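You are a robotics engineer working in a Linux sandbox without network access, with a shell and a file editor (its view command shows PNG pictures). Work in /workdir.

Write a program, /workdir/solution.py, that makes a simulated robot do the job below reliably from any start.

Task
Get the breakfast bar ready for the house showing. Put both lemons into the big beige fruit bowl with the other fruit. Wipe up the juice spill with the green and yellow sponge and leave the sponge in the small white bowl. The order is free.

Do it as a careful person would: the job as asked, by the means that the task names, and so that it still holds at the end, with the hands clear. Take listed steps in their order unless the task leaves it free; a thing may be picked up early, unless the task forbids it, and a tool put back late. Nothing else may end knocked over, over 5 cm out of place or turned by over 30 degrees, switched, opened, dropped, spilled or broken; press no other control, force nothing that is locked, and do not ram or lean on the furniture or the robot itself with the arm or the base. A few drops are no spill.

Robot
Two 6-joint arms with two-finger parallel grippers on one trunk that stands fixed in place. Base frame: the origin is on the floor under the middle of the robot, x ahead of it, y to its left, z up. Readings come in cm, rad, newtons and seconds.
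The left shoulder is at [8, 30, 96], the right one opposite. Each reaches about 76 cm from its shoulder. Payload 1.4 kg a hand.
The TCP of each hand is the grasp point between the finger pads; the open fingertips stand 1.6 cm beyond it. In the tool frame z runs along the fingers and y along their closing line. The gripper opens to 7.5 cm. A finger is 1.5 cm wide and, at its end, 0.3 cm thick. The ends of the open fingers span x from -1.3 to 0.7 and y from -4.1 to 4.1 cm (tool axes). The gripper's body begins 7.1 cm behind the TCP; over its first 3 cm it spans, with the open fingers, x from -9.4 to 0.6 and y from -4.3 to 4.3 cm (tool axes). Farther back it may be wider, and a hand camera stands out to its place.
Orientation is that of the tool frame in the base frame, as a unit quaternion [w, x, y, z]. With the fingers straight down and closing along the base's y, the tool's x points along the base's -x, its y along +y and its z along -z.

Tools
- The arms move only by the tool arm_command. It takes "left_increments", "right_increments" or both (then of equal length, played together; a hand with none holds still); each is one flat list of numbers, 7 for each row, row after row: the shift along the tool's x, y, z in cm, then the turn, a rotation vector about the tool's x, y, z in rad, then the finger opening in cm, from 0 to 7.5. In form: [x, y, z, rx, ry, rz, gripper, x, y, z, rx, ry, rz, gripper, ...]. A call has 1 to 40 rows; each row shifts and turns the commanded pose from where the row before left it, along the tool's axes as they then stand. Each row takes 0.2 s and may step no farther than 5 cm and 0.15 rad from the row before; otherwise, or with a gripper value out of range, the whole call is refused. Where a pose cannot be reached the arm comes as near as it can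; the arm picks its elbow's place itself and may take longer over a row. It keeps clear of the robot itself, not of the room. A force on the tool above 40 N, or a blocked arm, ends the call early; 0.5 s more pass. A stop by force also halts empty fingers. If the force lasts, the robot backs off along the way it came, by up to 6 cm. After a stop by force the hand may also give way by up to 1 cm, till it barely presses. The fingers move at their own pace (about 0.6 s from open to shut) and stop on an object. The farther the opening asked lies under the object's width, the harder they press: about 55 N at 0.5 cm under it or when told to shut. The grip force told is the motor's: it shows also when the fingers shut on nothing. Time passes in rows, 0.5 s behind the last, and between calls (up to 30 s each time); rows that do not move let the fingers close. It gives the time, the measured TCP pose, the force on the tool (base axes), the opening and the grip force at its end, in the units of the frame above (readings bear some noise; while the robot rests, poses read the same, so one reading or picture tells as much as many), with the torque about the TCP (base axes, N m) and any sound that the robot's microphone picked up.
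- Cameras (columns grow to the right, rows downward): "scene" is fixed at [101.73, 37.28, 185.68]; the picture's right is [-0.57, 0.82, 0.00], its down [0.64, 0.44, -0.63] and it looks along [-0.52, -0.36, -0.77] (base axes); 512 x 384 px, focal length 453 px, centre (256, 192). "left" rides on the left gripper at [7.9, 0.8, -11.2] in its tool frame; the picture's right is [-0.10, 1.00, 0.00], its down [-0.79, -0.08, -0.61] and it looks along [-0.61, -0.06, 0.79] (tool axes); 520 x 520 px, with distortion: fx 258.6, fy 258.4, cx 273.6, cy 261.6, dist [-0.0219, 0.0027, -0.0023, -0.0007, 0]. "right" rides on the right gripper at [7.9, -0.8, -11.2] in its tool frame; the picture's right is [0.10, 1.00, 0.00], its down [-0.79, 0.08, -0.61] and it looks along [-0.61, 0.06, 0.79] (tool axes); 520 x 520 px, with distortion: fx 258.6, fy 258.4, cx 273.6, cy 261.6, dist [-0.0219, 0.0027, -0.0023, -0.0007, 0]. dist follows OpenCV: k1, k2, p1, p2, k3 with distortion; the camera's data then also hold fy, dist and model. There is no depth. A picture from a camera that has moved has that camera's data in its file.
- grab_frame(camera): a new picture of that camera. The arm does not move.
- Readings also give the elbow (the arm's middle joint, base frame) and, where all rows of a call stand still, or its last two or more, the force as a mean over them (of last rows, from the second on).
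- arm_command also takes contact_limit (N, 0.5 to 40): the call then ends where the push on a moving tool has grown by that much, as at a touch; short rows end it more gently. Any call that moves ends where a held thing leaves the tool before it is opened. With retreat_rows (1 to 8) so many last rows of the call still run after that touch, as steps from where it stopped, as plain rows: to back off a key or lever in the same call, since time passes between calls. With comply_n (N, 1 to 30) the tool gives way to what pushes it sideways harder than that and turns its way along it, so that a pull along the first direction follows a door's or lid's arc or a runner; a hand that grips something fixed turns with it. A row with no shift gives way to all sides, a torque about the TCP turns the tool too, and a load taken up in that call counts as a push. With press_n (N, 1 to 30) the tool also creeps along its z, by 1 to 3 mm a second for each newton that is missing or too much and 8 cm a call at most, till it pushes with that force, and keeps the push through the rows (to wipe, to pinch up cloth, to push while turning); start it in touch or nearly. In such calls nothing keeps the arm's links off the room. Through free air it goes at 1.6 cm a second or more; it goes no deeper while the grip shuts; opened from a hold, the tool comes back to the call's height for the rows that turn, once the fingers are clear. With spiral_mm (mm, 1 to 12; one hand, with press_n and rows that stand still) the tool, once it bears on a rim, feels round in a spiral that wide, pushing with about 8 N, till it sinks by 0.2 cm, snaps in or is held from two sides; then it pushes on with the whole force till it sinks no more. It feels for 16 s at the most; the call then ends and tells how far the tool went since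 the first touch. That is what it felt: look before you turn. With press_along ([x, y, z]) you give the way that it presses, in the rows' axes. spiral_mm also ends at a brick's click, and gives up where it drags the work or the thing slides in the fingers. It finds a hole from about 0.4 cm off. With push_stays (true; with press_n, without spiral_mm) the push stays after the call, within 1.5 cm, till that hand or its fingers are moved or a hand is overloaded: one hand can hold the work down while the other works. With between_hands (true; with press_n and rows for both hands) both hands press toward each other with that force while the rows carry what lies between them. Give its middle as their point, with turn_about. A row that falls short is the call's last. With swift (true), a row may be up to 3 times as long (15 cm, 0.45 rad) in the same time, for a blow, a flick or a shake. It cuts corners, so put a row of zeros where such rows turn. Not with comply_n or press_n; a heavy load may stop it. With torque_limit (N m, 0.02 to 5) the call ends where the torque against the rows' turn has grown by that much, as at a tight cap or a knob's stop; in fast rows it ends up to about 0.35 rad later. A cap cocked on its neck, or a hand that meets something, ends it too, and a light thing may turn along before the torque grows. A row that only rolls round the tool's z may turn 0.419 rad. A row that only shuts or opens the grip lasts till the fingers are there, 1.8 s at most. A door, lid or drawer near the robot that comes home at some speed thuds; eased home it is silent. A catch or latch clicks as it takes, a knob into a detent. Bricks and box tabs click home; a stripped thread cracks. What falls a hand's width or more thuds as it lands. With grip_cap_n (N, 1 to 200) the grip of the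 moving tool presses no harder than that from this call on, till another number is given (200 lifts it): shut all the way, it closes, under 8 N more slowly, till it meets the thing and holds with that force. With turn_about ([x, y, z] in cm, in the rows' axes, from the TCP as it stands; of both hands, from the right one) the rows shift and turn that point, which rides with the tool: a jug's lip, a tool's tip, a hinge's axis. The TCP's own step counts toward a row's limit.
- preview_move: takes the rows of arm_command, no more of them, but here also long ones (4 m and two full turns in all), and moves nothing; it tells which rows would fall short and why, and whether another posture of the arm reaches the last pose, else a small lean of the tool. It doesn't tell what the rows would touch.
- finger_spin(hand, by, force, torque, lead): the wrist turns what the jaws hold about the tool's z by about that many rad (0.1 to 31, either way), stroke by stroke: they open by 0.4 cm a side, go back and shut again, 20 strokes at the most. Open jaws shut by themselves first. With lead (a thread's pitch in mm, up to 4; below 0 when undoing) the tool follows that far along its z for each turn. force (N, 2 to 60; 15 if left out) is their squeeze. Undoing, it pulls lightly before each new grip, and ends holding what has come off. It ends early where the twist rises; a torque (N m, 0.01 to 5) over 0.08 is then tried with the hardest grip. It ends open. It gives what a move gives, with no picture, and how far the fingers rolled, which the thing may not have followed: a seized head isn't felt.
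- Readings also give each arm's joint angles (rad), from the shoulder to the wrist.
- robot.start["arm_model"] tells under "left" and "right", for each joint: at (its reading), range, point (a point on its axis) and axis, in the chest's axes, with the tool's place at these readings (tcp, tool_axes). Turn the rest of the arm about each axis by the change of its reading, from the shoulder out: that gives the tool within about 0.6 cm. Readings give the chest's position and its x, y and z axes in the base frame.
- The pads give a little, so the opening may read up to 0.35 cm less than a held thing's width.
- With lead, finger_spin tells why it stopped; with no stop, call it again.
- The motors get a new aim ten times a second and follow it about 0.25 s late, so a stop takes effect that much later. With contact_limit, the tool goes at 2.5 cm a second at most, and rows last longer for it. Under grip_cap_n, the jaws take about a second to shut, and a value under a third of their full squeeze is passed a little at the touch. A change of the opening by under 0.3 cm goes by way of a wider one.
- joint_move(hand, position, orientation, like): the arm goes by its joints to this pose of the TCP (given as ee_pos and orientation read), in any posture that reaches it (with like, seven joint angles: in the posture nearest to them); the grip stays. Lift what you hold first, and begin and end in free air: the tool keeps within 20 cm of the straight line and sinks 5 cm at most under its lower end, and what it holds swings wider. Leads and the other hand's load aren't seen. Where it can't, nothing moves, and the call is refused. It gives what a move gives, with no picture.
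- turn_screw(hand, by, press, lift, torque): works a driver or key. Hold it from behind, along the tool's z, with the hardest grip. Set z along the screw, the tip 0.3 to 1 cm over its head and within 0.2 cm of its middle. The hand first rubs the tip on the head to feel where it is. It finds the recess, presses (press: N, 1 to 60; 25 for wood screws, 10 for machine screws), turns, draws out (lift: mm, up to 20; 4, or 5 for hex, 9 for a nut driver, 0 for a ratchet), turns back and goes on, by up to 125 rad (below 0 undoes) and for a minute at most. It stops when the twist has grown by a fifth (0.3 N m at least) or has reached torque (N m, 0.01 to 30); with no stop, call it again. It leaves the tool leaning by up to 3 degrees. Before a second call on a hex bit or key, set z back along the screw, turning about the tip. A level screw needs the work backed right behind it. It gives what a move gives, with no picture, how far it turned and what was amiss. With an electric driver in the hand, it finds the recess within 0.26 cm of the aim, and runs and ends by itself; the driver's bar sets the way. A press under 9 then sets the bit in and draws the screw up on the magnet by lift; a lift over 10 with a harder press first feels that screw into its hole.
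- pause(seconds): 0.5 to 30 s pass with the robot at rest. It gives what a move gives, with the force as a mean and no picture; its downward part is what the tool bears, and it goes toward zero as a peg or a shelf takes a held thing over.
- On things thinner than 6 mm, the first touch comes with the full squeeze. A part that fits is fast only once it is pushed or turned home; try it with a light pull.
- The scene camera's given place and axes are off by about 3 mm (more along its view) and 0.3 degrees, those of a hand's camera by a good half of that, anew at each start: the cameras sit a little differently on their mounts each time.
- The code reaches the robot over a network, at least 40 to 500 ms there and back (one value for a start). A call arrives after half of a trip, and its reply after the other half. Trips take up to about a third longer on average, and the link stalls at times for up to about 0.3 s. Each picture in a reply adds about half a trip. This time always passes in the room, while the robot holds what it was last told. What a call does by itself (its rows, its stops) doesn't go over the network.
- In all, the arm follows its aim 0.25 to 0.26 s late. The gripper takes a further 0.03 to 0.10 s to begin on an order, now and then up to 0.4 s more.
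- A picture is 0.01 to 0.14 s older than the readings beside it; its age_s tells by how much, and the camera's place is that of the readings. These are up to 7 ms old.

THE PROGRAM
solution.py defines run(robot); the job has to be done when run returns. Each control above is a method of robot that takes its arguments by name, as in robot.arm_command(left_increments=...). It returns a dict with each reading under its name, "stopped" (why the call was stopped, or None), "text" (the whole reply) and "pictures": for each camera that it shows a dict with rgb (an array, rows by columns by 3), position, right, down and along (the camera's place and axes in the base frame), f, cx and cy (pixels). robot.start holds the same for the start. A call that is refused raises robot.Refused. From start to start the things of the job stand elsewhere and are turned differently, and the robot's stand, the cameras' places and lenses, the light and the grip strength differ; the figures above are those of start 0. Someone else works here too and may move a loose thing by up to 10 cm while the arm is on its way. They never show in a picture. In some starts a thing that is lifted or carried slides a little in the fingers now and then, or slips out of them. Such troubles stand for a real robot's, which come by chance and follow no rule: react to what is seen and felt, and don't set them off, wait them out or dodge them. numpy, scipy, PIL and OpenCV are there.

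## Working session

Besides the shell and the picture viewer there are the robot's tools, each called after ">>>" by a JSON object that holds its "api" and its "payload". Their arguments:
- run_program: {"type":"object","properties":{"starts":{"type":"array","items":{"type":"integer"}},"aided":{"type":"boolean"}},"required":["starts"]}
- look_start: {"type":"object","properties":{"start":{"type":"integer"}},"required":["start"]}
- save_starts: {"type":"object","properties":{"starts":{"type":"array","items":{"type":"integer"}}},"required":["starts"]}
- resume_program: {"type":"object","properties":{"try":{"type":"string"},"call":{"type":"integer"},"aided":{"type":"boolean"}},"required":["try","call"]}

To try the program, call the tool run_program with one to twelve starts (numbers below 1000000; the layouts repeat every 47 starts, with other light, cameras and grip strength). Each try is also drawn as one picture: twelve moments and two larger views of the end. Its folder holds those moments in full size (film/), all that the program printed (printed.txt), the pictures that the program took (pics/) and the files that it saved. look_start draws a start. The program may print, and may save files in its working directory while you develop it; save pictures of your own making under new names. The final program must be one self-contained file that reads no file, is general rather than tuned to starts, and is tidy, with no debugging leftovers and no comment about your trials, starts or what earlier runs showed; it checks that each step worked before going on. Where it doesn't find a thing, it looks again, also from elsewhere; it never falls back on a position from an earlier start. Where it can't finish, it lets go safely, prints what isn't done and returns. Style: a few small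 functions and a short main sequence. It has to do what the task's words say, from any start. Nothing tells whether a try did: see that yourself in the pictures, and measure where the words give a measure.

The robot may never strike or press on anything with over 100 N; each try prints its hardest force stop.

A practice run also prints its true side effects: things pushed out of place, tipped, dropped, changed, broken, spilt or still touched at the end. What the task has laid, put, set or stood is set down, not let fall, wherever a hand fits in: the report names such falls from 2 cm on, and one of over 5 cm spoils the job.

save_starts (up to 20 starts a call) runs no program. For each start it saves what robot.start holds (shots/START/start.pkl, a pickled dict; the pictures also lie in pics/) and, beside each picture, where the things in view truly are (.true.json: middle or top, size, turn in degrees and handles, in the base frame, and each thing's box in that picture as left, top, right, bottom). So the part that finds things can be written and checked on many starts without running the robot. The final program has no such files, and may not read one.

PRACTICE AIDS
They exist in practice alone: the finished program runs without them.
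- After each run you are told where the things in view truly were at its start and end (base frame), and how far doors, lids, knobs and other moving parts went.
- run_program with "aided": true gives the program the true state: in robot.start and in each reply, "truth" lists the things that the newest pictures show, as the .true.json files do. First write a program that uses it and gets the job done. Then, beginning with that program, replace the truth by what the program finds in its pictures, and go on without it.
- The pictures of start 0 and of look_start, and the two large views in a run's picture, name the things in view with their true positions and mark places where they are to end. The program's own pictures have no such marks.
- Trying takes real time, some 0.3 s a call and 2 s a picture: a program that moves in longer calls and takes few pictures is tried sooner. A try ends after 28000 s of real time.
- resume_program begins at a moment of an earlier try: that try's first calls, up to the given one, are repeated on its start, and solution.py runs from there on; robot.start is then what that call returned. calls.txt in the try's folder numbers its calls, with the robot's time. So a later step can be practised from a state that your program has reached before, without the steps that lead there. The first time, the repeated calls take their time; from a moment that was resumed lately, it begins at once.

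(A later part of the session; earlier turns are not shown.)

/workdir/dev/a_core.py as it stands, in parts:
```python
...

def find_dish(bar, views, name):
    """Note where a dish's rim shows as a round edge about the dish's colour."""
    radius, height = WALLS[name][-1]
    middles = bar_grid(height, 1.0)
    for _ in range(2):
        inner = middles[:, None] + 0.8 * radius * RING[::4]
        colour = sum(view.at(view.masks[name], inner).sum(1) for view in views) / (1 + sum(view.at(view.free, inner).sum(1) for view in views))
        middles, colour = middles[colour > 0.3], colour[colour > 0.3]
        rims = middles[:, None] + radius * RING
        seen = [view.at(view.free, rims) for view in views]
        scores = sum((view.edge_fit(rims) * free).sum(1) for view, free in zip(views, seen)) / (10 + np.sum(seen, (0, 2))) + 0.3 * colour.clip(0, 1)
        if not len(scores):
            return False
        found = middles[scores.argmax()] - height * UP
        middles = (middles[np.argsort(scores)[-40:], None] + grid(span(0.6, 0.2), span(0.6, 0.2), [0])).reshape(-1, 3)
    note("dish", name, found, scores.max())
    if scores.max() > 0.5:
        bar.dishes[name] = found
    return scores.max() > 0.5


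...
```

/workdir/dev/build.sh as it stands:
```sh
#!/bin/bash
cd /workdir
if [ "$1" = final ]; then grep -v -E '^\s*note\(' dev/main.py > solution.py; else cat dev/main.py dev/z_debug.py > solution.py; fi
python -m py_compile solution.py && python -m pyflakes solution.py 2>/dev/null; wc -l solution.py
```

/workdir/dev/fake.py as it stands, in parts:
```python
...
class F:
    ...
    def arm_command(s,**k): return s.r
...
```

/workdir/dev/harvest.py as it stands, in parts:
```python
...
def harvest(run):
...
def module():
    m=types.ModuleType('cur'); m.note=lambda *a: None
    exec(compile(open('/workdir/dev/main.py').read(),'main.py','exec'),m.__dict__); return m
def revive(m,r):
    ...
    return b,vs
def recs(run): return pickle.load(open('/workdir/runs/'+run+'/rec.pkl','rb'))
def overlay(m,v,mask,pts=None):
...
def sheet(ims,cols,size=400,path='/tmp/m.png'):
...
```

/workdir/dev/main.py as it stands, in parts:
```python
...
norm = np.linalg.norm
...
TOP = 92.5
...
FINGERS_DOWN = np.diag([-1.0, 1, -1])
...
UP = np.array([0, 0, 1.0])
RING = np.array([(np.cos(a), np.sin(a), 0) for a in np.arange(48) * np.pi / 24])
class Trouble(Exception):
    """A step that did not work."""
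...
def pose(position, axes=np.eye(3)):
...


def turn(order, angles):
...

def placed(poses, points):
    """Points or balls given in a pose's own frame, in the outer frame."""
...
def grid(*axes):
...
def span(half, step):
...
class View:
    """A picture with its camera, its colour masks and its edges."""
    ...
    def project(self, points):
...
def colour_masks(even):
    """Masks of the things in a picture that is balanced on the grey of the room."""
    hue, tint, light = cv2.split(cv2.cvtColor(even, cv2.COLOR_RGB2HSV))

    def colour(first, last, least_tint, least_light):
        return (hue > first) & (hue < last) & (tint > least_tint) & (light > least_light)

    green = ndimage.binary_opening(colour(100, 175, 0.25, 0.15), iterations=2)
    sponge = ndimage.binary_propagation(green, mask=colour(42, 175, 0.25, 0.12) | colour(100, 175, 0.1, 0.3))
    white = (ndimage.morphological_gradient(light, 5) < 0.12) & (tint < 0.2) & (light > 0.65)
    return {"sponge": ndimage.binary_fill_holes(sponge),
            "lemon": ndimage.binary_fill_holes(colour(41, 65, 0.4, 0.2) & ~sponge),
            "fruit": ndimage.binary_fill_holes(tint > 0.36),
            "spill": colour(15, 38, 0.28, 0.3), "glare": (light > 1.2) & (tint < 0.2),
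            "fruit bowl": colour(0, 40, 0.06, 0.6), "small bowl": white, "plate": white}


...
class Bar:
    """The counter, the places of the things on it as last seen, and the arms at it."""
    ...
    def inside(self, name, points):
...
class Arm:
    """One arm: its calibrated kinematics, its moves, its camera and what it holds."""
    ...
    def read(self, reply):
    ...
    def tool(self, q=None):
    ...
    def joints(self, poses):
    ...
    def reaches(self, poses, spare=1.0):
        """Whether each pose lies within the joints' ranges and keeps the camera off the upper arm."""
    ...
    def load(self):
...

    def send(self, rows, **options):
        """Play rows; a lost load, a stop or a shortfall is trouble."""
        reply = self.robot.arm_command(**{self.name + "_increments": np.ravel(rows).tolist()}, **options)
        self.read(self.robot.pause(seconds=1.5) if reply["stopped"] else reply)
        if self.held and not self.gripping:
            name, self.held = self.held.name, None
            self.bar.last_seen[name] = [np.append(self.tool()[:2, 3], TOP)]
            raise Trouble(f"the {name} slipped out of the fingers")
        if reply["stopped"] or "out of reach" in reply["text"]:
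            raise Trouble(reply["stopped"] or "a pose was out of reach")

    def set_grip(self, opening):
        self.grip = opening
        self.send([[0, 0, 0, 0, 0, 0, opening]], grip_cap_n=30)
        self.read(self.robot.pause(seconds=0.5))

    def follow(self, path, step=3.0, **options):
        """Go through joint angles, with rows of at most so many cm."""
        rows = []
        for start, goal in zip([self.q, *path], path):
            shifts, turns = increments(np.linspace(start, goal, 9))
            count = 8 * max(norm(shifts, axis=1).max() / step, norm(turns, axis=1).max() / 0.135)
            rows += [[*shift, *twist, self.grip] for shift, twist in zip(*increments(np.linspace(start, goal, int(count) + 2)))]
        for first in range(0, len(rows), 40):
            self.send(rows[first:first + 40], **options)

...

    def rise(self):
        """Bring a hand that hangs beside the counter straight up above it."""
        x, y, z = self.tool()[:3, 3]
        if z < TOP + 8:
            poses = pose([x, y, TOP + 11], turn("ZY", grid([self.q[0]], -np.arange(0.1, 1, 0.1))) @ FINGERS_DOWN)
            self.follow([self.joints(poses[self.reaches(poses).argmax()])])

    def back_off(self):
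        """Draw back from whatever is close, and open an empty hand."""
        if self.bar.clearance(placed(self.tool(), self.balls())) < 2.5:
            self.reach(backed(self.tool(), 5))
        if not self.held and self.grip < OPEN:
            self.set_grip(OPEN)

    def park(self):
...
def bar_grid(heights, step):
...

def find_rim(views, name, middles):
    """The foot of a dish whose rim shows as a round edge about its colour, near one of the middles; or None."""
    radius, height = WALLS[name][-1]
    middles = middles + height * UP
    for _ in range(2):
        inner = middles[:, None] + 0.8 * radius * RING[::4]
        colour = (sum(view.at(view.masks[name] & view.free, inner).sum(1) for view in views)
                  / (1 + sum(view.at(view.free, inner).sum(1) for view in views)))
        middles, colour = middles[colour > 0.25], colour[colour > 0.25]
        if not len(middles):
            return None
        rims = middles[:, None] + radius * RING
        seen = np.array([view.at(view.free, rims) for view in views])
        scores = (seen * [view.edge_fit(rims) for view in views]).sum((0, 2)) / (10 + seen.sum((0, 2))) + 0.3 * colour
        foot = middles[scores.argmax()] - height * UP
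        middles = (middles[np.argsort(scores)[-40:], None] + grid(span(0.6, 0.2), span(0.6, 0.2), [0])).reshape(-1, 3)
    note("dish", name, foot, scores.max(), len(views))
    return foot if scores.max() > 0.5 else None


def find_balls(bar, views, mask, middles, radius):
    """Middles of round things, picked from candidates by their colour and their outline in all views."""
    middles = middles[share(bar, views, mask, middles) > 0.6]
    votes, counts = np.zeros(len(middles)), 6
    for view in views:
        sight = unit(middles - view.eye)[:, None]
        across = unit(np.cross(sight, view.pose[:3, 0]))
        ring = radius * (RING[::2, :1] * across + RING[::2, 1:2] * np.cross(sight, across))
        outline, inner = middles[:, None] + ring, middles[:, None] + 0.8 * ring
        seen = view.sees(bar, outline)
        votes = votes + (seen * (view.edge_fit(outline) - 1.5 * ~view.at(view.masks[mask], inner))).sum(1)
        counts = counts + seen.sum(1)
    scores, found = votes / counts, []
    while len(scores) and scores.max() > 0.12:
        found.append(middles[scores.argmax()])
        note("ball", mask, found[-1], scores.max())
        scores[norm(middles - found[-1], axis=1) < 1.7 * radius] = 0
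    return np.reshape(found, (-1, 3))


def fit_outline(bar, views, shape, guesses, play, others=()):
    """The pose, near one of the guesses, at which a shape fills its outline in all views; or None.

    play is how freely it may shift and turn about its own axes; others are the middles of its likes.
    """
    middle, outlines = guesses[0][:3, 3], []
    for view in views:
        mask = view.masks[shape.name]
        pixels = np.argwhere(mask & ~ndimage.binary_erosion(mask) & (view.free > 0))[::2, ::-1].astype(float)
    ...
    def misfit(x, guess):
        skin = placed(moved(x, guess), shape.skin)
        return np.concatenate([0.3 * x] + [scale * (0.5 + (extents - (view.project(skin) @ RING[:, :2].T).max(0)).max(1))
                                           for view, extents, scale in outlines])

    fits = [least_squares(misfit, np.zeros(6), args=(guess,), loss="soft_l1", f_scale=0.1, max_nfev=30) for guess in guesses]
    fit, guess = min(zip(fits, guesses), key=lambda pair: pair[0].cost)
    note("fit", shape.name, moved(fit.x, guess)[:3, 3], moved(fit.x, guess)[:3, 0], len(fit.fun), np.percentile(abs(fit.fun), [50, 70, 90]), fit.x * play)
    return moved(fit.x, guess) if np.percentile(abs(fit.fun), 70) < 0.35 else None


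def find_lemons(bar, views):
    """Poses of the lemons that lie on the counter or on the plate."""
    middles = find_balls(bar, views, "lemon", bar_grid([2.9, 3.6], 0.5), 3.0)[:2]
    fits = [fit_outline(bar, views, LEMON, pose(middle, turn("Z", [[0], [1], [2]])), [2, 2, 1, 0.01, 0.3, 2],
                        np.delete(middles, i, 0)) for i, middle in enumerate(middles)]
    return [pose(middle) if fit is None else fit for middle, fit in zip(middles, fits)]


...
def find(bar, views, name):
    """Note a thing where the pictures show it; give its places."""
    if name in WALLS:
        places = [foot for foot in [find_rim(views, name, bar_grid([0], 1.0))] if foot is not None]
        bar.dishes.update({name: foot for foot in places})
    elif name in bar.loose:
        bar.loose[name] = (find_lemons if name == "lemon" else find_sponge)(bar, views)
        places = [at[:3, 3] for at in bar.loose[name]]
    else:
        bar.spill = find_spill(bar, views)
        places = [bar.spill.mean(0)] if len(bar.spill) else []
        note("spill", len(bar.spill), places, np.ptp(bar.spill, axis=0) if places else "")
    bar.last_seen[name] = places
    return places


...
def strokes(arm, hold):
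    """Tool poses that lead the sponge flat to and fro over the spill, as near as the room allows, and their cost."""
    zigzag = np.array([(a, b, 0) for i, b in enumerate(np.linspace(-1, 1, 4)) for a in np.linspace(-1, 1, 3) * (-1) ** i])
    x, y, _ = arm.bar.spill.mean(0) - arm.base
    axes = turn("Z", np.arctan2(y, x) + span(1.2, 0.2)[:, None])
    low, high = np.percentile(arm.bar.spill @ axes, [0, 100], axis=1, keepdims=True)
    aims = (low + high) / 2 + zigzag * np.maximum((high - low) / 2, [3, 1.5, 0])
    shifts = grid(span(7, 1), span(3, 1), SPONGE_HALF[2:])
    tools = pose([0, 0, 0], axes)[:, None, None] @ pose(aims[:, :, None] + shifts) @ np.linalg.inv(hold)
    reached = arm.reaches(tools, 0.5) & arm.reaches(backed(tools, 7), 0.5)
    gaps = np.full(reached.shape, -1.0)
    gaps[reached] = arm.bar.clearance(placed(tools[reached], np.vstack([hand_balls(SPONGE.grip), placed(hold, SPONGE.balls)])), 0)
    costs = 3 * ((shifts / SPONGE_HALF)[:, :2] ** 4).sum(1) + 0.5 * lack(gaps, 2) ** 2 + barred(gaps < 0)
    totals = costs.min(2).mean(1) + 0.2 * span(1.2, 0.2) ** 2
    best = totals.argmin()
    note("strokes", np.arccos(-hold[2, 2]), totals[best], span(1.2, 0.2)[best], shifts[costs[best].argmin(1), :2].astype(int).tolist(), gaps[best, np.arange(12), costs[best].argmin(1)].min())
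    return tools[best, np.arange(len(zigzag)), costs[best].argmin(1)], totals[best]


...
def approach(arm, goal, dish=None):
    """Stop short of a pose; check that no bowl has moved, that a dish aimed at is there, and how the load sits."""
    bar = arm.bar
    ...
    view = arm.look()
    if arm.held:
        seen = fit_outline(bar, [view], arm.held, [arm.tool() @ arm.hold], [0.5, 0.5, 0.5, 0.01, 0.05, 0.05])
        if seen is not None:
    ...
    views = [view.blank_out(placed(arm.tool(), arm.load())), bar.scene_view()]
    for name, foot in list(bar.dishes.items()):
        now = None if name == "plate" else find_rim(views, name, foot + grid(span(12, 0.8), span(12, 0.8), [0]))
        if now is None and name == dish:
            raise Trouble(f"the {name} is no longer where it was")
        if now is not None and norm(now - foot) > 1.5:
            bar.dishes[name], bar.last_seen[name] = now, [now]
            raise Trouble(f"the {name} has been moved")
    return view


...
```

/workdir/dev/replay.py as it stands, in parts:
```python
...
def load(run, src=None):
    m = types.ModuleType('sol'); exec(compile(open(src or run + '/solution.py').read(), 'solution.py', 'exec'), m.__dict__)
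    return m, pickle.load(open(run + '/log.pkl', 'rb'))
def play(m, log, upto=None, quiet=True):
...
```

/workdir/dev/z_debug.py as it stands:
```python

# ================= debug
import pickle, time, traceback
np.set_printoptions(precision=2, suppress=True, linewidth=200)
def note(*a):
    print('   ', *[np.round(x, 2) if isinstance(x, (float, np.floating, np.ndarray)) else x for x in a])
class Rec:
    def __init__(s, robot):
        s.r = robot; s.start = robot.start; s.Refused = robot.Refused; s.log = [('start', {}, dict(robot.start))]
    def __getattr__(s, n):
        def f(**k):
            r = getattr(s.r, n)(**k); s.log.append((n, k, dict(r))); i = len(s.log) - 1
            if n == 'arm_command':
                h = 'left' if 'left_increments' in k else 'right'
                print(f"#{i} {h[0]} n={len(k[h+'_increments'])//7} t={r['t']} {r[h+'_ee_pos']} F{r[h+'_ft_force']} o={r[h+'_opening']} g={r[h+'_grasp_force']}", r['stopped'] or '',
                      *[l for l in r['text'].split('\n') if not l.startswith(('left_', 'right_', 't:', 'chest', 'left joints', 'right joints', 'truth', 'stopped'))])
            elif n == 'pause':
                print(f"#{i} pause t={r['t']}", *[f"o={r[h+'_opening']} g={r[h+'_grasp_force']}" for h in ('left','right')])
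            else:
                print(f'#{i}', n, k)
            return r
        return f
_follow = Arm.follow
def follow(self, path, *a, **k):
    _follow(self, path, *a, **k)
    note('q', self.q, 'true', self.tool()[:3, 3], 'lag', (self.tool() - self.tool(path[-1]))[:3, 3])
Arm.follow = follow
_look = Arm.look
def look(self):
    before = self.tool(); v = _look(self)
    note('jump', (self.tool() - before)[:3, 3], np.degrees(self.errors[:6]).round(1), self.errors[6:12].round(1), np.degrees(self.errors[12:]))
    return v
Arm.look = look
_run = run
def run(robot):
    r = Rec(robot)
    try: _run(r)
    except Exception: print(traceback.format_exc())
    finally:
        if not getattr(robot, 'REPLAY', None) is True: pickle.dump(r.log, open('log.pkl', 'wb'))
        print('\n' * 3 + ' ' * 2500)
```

>>> {"api": "run_program", "payload": {"starts": [3], "aided": true}}

```text
start 3: the program ran to its end; ended at 4 s after 19 calls; force stops 0; side effects: sponge was laid on the spill, not wiped over it; picture: runs/010_start3/film.png
truly, at the start (base frame, cm): lemon middle [60.2, 33.7, 96.2], turned 63.0 degrees; fruit bowl middle [72.0, 1.0, 100.5], turned 90.0 degrees; lemon middle [69.5, 31.8, 95.8], turned 140.0 degrees; sponge middle [53.9, -23.4, 94.1]; cereal bowl middle [61.8, -46.7, 95.9], turned 113.0 degrees; orange middle [64.2, -5.5, 101.8], turned 22.0 degrees; orange middle [68.5, -1.5, 97.5], turned 132.0 degrees; side plate middle [66.0, 31.0, 93.5], turned 90.0 degrees; apple middle [72.9, -6.9, 99.6], turned -100.0 degrees; apple middle [64.3, 3.7, 100.0], turned -152.0 degrees
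truly, at the end (base frame, cm): lemon middle [60.2, 33.7, 96.2], turned 63.0 degrees; fruit bowl middle [72.0, 1.0, 100.5], turned 90.0 degrees; lemon middle [69.5, 31.8, 95.8], turned 140.0 degrees; sponge middle [53.9, -23.4, 94.1]; cereal bowl middle [61.8, -46.7, 95.9], turned 113.0 degrees; orange middle [64.2, -5.5, 101.8], turned 22.0 degrees; orange middle [68.5, -1.5, 97.5], turned 132.0 degrees; side plate middle [66.0, 31.0, 93.5], turned 90.0 degrees; apple middle [72.9, -6.9, 99.6], turned -100.0 degrees; apple middle [64.3, 3.7, 100.0], turned -152.0 degrees
```

```bash
cd /workdir && cat runs/010_start3/printed.txt | cut -c1-400 | head -20
```

```text
(0, 0, 0) every row is in reach
(0.3, 0, 0) every row is in reach
(1, 0, 0) every row is in reach
(2.5, 0, 0) every row is in reach
(4.9, 0, 0) every row is in reach
(0, 0, 1) left hand would fall short: row 1 (row 1: the arm would meet the robot's body; short by 0.9 cm and 0.0 rad; no clear posture reaches the last pose from here; it does with the tool turned by [-0.192, 0.07, -0.157] rad about the base axes)
(0, 0, 4.9) left hand would fall short: row 1 (row 1: the arm would meet the robot's body; short by 4.8 cm and 0.0 rad; no clear posture reaches the last pose from here; it does with the tool turned by [-0.192, 0.07, -0.157] rad about the base axes)
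(3, 0, 3) left hand would fall short: row 1 (row 1: the arm would meet the robot's body; short by 3.6 cm and 0.0 rad; another posture of the arm reaches the last pose)
(3, 0, -3) every row is in reach
(0, 4, 0) every row is in reach
(0, -4, 0) left hand would fall short: row 1 (row 1: the arm would meet the robot's body; short by 3.9 cm and 0.0 rad; no clear posture reaches the last pose from here; it does with the tool turned by [-0.384, 0.157, -0.332] rad about the base axes)
(-1, 0, 0) every row is in reach
(0, 0, -2) left hand would fall short: row 1 (row 1: the arm would meet the robot's body; short by 1.0 cm and 0.0 rad; no clear posture reaches the last pose from here; it does with the tool turned by [-0.192, 0.07, -0.157] rad about the base axes)
rot (0.14, 0, 0) every row is in reach
rot (-0.14, 0, 0) left hand would fall short: row 1 (row 1: the arm would meet the robot's body; short by 0.0 cm and 0.122 rad; no clear posture reaches the last pose from here; it does with the tool turned by [-0.192, 0.07, -0.157] rad about the base axes)
rot (0, 0.14, 0) left hand would fall short: row 1 (row 1: the arm would meet the robot's body; short by 0.0 cm and 0.14 rad; no clear posture reaches the last pose from here; it does with the tool turned by [-0.209, 0.07, -0.14] rad about the base axes)
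rot (0, -0.14, 0) left hand would fall short: row 1 (row 1: the arm would meet the robot's body; short by 0.0 cm and 0.087 rad; no clear posture reaches the last pose from here; it does with the tool turned by [-0.157, 0.07, -0.192] rad about the base axes)
rot (0, 0, 0.14) every row is in reach
rot (0, 0, -0.14) left hand would fall short: row 1 (row 1: the arm would meet the robot's body; short by 0.0 cm and 0.122 rad; no clear posture reaches the last pose from here; it does with the tool turned by [-0.192, 0.035, -0.175] rad about the base axes)
```

```bash
cd /workdir && export OMP_NUM_THREADS=1 && cat > /tmp/t5.py <<'EOF'
import sys; sys.path.insert(0,'/workdir/dev')
from harvest import *
from scipy.optimize import least_squares
m=module(); R=recs('009_start5'); ims=[]
F=[r for r in R if r['fn']=='fit_outline' and r['args'][0]=='lemon' and not r['bar']['held'] and r['result'] is not None]
prof=np.array([(0.3, 2.82), (1, 2.7), (1.7, 2.42), (2.4, 1.95), (3, 1.28), (3.4, 0.6), (3.8, 0.25)])
for c,o in (([45,44.4,96.3],[54.2,42.4,96]),([54.2,42.4,96],[45,44.4,96.3])):
    G=[r for r in F if m.norm(r['result'][:3,3]-c)<2]; g=G[1]['result']; outl=[]
    for r in G:
        b,vs=revive(m,r)
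        for v in vs:
            if v.rgb.shape[0]!=520 or m.norm(v.eye-c)>45: continue
            M=v.masks['lemon']; px=np.argwhere(M&~m.ndimage.binary_erosion(M)&(v.free>0))[:,::-1].astype(float)
            rays=v.rays(px); d=m.norm(np.cross(c-v.eye,rays),axis=1); d2=m.norm(np.cross(o-v.eye,rays),axis=1)
            px=px[(d<5)&(d<d2)]
            outl.append((v,px@m.RING[:,:2].T,(g[:3,3]-v.eye)@v.pose[:3,2]/v.lens[0,0]))
    def shape(x):
        skin=np.vstack([m.RING[::3,::-1]*(rad+dr)+[s*xx*x[6],0,0] for s in (-1,1) for (xx,rad),dr in zip(prof,x[7:])])
        return m.placed(g@m.pose(x[:3],m.Rotation.from_rotvec(x[3:6]*[0,1,1]).as_matrix()),skin)
    def mis(x):
        sh=shape(x)
        return np.concatenate([x[7:]*0.5,np.diff(x[7:])*2]+[s*(0.5+(e-(v.project(sh)@m.RING[:,:2].T).max(0)).max(1)) for v,e,s in outl])
    fit=least_squares(mis,np.r_[np.zeros(6),1,np.zeros(7)],loss='soft_l1',f_scale=0.1)
    print(fit.x, (g@m.pose(fit.x[:3]))[:3,3], np.percentile(abs(fit.fun),[50,90]))
    ims+=[overlay(m,v,'lemon',shape(fit.x)) for v,_,_ in outl[-3:]]
sheet(ims,3)
print([t for t in F[0]['bar']['truth'] if t['name']=='lemon'])
EOF
python /tmp/t5.py
```

```text
[ 0.03  0.01 -0.03 -2.88  0.13  0.08  1.06 -0.02  0.1   0.05  0.02 -0.    0.03  0.02] [45.03 44.39 96.28] [0.06 0.23]
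[-0.01  0.02 -0.01 -2.18  0.15 -0.01  1.07  0.06  0.06  0.1  -0.03 -0.05 -0.04 -0.04] [54.23 42.41 96.01] [0.08 0.19]
[{'name': 'lemon', 'centre': [45.2, 43.7, 96.2], 'size': [6.0, 6.0, 8.4], 'yaw': 63.0, 'tilt': 65, 'foot_top_z': [90.5, 101.8]}, {'name': 'lemon', 'centre': [54.5, 41.8, 95.8], 'size': [6.0, 6.0, 8.4], 'yaw': 140.0, 'tilt': 96, 'foot_top_z': [91.5, 100.2]}]
```

```bash
cd /workdir && df -h . | tail -1 && python - <<'EOF'
s=open('dev/main.py').read()
def rep(a,b,n=1):
    global s
    assert s.count(a)>=1,a
    s=s.replace(a,b)
rep("[(0.3, 2.82), (1, 2.7), (1.7, 2.42), (2.4, 1.95), (3, 1.28), (3.4, 0.6), (3.8, 0.25)]","[(0.3, 2.85), (1, 2.8), (1.8, 2.5), (2.5, 2), (3.2, 1.3), (3.6, 0.6), (4, 0.3)]")
rep('''(tint < 0.2) & (light > 0.65)
''','''(tint < 0.2) & (light > 0.45)
''')
rep('''"small bowl": white, "plate": white}''','''"small bowl": white | sponge, "plate": white}''')
# rows / follow / rise
rep('''    def follow(self, path, step=3.0, **options):
        """Go through joint angles, with rows of at most so many cm."""
        rows = []''','''    def rows(self, path, step=3.0):
        """Rows of at most so many cm that lead through joint angles."""
        rows = []''')
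rep('''        for first in range(0, len(rows), 40):
''','''        return rows

    def follow(self, path, step=3.0, **options):
        rows = self.rows(path, step)
        for first in range(0, len(rows), 40):
''')
rep('''    def send(self, rows, **options):
        """Play rows; a lost load, a stop or a shortfall is trouble."""
        reply = self.robot.arm_command(**{self.name + "_increments": np.ravel(rows).tolist()}, **options)''','''    def order(self, rows):
        return {self.name + "_increments": np.ravel(rows).tolist()}

    def send(self, rows, **options):
        """Play rows; a lost load, a stop or a shortfall is trouble."""
        reply = self.robot.arm_command(**self.order(rows), **options)''')
rep('''        self.send([[0, 0, 0, 0, 0, 0, opening]], grip_cap_n=30)
        self.read(self.robot.pause(seconds=0.5))''','''        self.robot.arm_command(**self.order([0, 0, 0, 0, 0, 0, opening]), grip_cap_n=30)
        self.read(self.robot.pause(seconds=1.0))''')
a=s.index("    def rise(self):"); b=s.index("    def back_off(self):")
s=s[:a]+'''    def rise(self):
        """Bring a hand that hangs beside the counter up above it, with a step aside if it is cramped."""
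        if self.tool()[2, 3] > TOP + 8:
            return
        for ahead, outward in grid([0, 2, 4], [0, 4, 8, -4]):
            aside = pose([ahead, outward * self.side, 0]) @ self.tool()
            axes = turn("ZY", grid(self.joints(aside)[:1], -np.arange(0.1, 1, 0.1))) @ FINGERS_DOWN
            above = pose([*aside[:2, 3], TOP + 11], axes)
            rows = self.rows([self.joints(aside), self.joints(above[self.reaches(above).argmax()])])
            if "fall short" not in self.robot.preview_move(**self.order(rows))["text"]:
                return self.send(rows)
        raise Trouble(f"the {self.name} hand cannot be raised")

'''+s[b:]
# rims
rep('''def find_rim(views, name, middles):''','''def find_rim(views, name, middles, least_score):''')
rep('''    return foot if scores.max() > 0.5 else None''','''    return foot if scores.max() > least_score else None''')
rep('''        places = [foot for foot in [find_rim(views, name, bar_grid([0], 1.0))] if foot is not None]
        bar.dishes.update({name: foot for foot in places})
''','''        places = find_dish(bar, views, name)
''')
rep('''def find_balls(''','''def find_dish(bar, views, name):
    """Note a dish, near its known place or else anywhere; give its foot as a list of one or none."""
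    known, foot = bar.dishes.get(name), None
    if known is not None:
        foot = find_rim(views, name, known + grid(span(1, 1), span(1, 1), [0]), 0.5)
    if foot is None:
        foot = find_rim(views, name, bar_grid([0], 1.0), 0.65)
    if foot is None:
        return []
    if known is None or name != "fruit bowl" or norm(foot - known) > 2:  # its wavy rim blurs smaller shifts
        bar.dishes[name] = foot
    return [bar.dishes[name]]


def find_balls(''')
rep('''    for name, foot in list(bar.dishes.items()):
        now = None if name == "plate" else find_rim(views, name, foot + grid(span(12, 0.8), span(12, 0.8), [0]))
        if now is None and name == dish:
            raise Trouble(f"the {name} is no longer where it was")
        if now is not None and norm(now - foot) > 1.5:
            bar.dishes[name], bar.last_seen[name] = now, [now]
            raise Trouble(f"the {name} has been moved")
''','''    for name, foot in list(bar.dishes.items()):
        places = [] if name == "plate" else find_dish(bar, views, name)
        if norm(bar.dishes[name] - foot) > 1 or (name == dish and not places):
            bar.last_seen[name] = [bar.dishes[name]]
            raise Trouble(f"the {name} is no longer where it was")
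''')
rep('''    middles = find_balls(bar, views, "lemon", bar_grid([2.9, 3.6], 0.5), 3.0)[:2]
''','''    middles = bar_grid([2.9, 3.6], 0.5)
    middles = find_balls(bar, views, "lemon", middles[~bar.inside("fruit bowl", middles + 2 * UP)], 3.0)[:2]
''')
rep("def fit_outline(bar, views, shape, guesses, play, others=()):","def fit_outline(bar, views, shape, guesses, play, others=(), tolerance=0.35):")
rep("np.percentile(abs(fit.fun), 70) < 0.35 else","np.percentile(abs(fit.fun), 70) < tolerance else")
rep("[0.5, 0.5, 0.5, 0.01, 0.05, 0.05])","[0.5, 0.5, 0.5, 0.01, 0.05, 0.05], tolerance=0.17)")
rep('''    note("strokes", np.arccos(-hold[2, 2]), totals[best], span(1.2, 0.2)[best], shifts[costs[best].argmin(1), :2].astype(int).tolist(), gaps[best, np.arange(12), costs[best].argmin(1)].min())
''','''    note("strokes", np.arccos(-hold[2, 2]), totals[best], span(1.2, 0.2)[best], str(shifts[costs[best].argmin(1), :2].astype(int).tolist()).replace(" ", ""), gaps[best, np.arange(12), costs[best].argmin(1)].min()) if arm.held else 0
''')
open('dev/main.py','w').write(s)

open('dev/z_debug.py','w').write('''

# ================= debug
import pickle, time, traceback, copy
np.set_printoptions(precision=2, suppress=True, linewidth=200)
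def note(*a):
    print('   ', *[np.round(x, 2) if isinstance(x, (float, np.floating, np.ndarray)) else x for x in a])
G = {}
class Rec:
    def __init__(s, robot):
        s.r = robot; s.start = robot.start; s.Refused = robot.Refused; s.log = [('start', {}, dict(robot.start))]
    def __getattr__(s, n):
        def f(**k):
            r = getattr(s.r, n)(**k); s.log.append((n, k, dict(r))); i = len(s.log) - 1
            if n == 'arm_command':
                h = 'left' if 'left_increments' in k else 'right'
                print(f"#{i} {h[0]} n={len(k[h+'_increments'])//7} t={r['t']} {r[h+'_ee_pos']} F{r[h+'_ft_force']} o={r[h+'_opening']} g={r[h+'_grasp_force']}", r['stopped'] or '',
                      *[l for l in r['text'].split('\\n') if not l.startswith(('left_', 'right_', 't:', 'chest', 'left joints', 'right joints', 'truth', 'stopped'))])
            elif n == 'pause':
                print(f"#{i} pause t={r['t']}", *[f"o={r[h+'_opening']} g={r[h+'_grasp_force']}" for h in ('left','right')], *[l for l in r['text'].split('\\n') if 'sound' in l or 'heard' in l])
            else:
                print(f'#{i}', n, k if n == 'grab_frame' else r['text'][:80])
            return r
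        return f
_follow = Arm.follow
def follow(self, path, *a, **k):
    _follow(self, path, *a, **k)
    note('q', self.q, 'true', self.tool()[:3, 3], 'lag', (self.tool() - self.tool(path[-1]))[:3, 3])
Arm.follow = follow
_look = Arm.look
def look(self):
    before = self.tool(); v = _look(self)
    note('jump', (self.tool() - before)[:3, 3], np.degrees(self.errors[:6]).round(1), self.errors[6:12].round(1), np.degrees(self.errors[12:]))
    return v
Arm.look = look
_bi = Bar.__init__
def bi(s, r): _bi(s, r); G['bar'] = s
Bar.__init__ = bi
_vi = View.__init__
def vi(s, p): _vi(s, p); s.call = len(G['r'].log) - 1; s.picture = p
View.__init__ = vi
REC = []
def _wrap(name, k):
    f0 = globals()[name]
    def f(*a, **kw):
        b = G['bar']; log = G['r'].log
        s = dict(dishes=dict(b.dishes), edges=b.edges, fruit=b.fruit.copy(), spill=b.spill.copy(), held=b.arm.held and b.arm.held.name, tool=b.arm.tool(), loose=copy.deepcopy(b.loose), truth=log[-1][2].get('truth'), call=len(log) - 1)
        vs = [dict(picture=v.picture, pose=v.pose.copy(), free=np.packbits(v.free), call=v.call) for v in a[k]]
        r = f0(*a, **kw)
        REC.append(dict(fn=name, views=vs, args=[getattr(x, 'name', None if getattr(x, 'size', 0) > 3000 else x) for x in a[k + 1:]], result=copy.deepcopy(r), bar=s, fruit=b.fruit.copy()))
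        return r
    globals()[name] = f
for _n, _i in (('find_dish', 1), ('fit_outline', 1), ('find_lemons', 1), ('find_sponge', 1), ('wet_points', 1), ('find_fruit', 1)): _wrap(_n, _i)
_run = run
def run(robot):
    r = G['r'] = Rec(robot)
    try: _run(r)
    except Exception: print(traceback.format_exc())
    finally:
        if not getattr(robot, 'REPLAY', None) is True: pickle.dump((r.log, REC), open('log.pkl', 'wb'))
        print('\\n' * 3 + ' ' * 2500)
''')
s=open('dev/harvest.py').read()
s=s.replace("def recs(run): return pickle.load(open('/workdir/runs/'+run+'/rec.pkl','rb'))","def recs(run): return pickle.load(open('/workdir/runs/'+run+'/log.pkl','rb'))[1]\ndef logs(run): return pickle.load(open('/workdir/runs/'+run+'/log.pkl','rb'))[0]")
open('dev/harvest.py','w').write(s)
s=open('dev/replay.py').read()
s=s.replace("pickle.load(open(run + '/log.pkl', 'rb'))","pickle.load(open(run + '/log.pkl', 'rb'))[0]")
open('dev/replay.py','w').write(s)
EOF
cat > dev/show.sh <<'EOF'
#!/bin/bash
# brief: show.sh 011 ; detail: show.sh 011_start3 full
for d in /workdir/runs/$1*; do echo "## $(basename $d)"
if [ -n "$2" ]; then grep -v -E "calib|jump|grab_fr|ball fruit| true |pause|^#|^\s*$" $d/printed.txt | cut -c1-200
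else grep -E "Trouble|NOT DONE|Error|File|left over|sound|heard" $d/printed.txt | cut -c1-200; fi; done
EOF
chmod +x dev/show.sh; rm -f runs/00[2-8]*/log.pkl; dev/build.sh
```

```text
/dev/vda        252G  2.0G   80G   3% /
1092 solution.py
```

>>> {"api": "run_program", "payload": {"starts": [3,7,13,11], "aided": true}}

```text
start 3: the program ran to its end; ended at 360 s after 168 calls; force stops 0; side effects: none; picture: runs/011_start3/film.png
truly, at the start (base frame, cm): lemon middle [60.2, 33.7, 96.2], turned 63.0 degrees; fruit bowl middle [72.0, 1.0, 100.5], turned 90.0 degrees; lemon middle [69.5, 31.8, 95.8], turned 140.0 degrees; sponge middle [53.9, -23.4, 94.1]; cereal bowl middle [61.8, -46.7, 95.9], turned 113.0 degrees; orange middle [64.2, -5.5, 101.8], turned 22.0 degrees; orange middle [68.5, -1.5, 97.5], turned 132.0 degrees; side plate middle [66.0, 31.0, 93.5], turned 90.0 degrees; apple middle [72.9, -6.9, 99.6], turned -100.0 degrees; apple middle [64.3, 3.7, 100.0], turned -152.0 degrees
truly, at the end (base frame, cm): lemon middle [61.3, 7.9, 104.7], turned 75.0 degrees; fruit bowl middle [72.0, 1.0, 100.5], turned 90.0 degrees; lemon middle [66.4, 13.6, 106.5], turned 47.0 degrees; sponge middle [61.7, -46.6, 96.5]; cereal bowl middle [61.8, -46.7, 95.9], turned 113.0 degrees; side plate middle [66.0, 31.0, 93.5], turned 90.0 degrees

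start 7: the program ran to its end; ended at 477 s after 187 calls; force stops 0; side effects: lemon was let fall 2 cm into its place; picture: runs/011_start7/film.png
truly, at the start (base frame, cm): lemon middle [55.2, 38.7, 96.2], turned 63.0 degrees; fruit bowl middle [67.0, 6.0, 100.5], turned 90.0 degrees; lemon middle [64.5, 36.8, 95.8], turned 140.0 degrees; sponge middle [53.7, -19.4, 94.1]; cereal bowl middle [53.5, -34.0, 95.9], turned 97.0 degrees; side plate middle [61.0, 36.0, 93.5], turned 90.0 degrees; orange middle [59.2, -0.5, 101.8], turned 22.0 degrees
truly, at the end (base frame, cm): lemon middle [54.9, 4.5, 103.1], turned 63.0 degrees; fruit bowl middle [67.0, 6.0, 100.5], turned 90.0 degrees; lemon middle [57.1, 12.9, 104.7], turned 78.0 degrees; sponge middle [52.9, -34.5, 96.5]; cereal bowl middle [52.9, -34.4, 95.9], turned 98.0 degrees; side plate middle [61.0, 36.0, 93.5], turned 90.0 degrees; orange middle [62.9, 15.1, 101.6], turned -52.0 degrees; apple middle [59.4, 8.8, 100.0], turned -152.0 degrees

start 13: the program ran to its end; ended at 444 s after 166 calls; force stops 0; side effects: none; picture: runs/011_start13/film.png
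truly, at the start (base frame, cm): lemon middle [45.2, 33.7, 96.2], turned 63.0 degrees; fruit bowl middle [57.0, 1.0, 100.5], turned 90.0 degrees; lemon middle [54.5, 31.8, 95.8], turned 140.0 degrees; sponge middle [41.1, -24.3, 94.1]; cereal bowl middle [58.8, -41.8, 95.9], turned 88.0 degrees; side plate middle [51.0, 31.0, 93.5], turned 90.0 degrees; orange middle [52.8, 10.1, 101.6], turned -53.0 degrees
truly, at the end (base frame, cm): lemon middle [46.6, 8.4, 104.2], turned 48.0 degrees; fruit bowl middle [57.0, 1.0, 100.5], turned 90.0 degrees; lemon middle [45.0, -0.1, 102.9], turned 132.0 degrees; sponge middle [58.7, -41.7, 96.5]; cereal bowl middle [58.8, -41.8, 95.9], turned 88.0 degrees; side plate middle [51.0, 31.0, 93.5], turned 90.0 degrees; orange middle [53.1, 10.2, 101.6], turned -49.0 degrees; orange middle [49.2, -5.6, 101.8], turned 21.0 degrees; apple middle [49.5, 3.8, 100.0], turned -152.0 degrees; apple middle [57.9, -6.9, 99.6], turned -100.0 degrees; orange middle [56.0, 5.4, 97.7], turned 88.0 degrees; orange middle [53.5, -1.6, 97.5], turned 131.0 degrees

start 11: the program ran to its end; ended at 430 s after 185 calls; force stops 0; side effects: none; picture: runs/011_start11/film.png
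truly, at the start (base frame, cm): lemon middle [55.2, 28.7, 96.2], turned 63.0 degrees; fruit bowl middle [67.0, -4.0, 100.5], turned 90.0 degrees; lemon middle [64.5, 26.8, 95.8], turned 140.0 degrees; sponge middle [51.4, -32.9, 94.1]; cereal bowl middle [56.0, -54.3, 95.9], turned -5.0 degrees; side plate middle [61.0, 26.0, 93.5], turned 90.0 degrees; orange middle [59.2, -10.5, 101.8], turned 22.0 degrees; orange middle [63.5, -6.5, 97.5], turned 132.0 degrees; apple middle [59.3, -1.3, 100.0], turned -152.0 degrees; apple middle [67.9, -11.9, 99.6], turned -100.0 degrees; orange middle [62.8, 5.1, 101.6], turned -53.0 degrees
truly, at the end (base frame, cm): lemon middle [57.0, 2.9, 104.8], turned 72.0 degrees; fruit bowl middle [67.0, -4.0, 100.5], turned 90.0 degrees; lemon middle [61.6, 8.7, 106.5], turned 97.0 degrees; sponge middle [55.8, -54.2, 96.6]; cereal bowl middle [56.0, -54.3, 95.9], turned -5.0 degrees; side plate middle [61.0, 26.0, 93.5], turned 90.0 degrees; orange middle [59.2, -10.5, 101.8], turned 22.0 degrees
```

```bash
cd /workdir; dev/show.sh 011
```

```text
## 011_start11
Trouble: the lemon is no longer where it was
    left over 0 4 0
## 011_start13
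Trouble: the fruit bowl is no longer where it was
    left over 0 8 0
## 011_start3
    left over 0 0 0
## 011_start7
Trouble: the hand is held up on its way to the lemon
    left over 0 193 0
```

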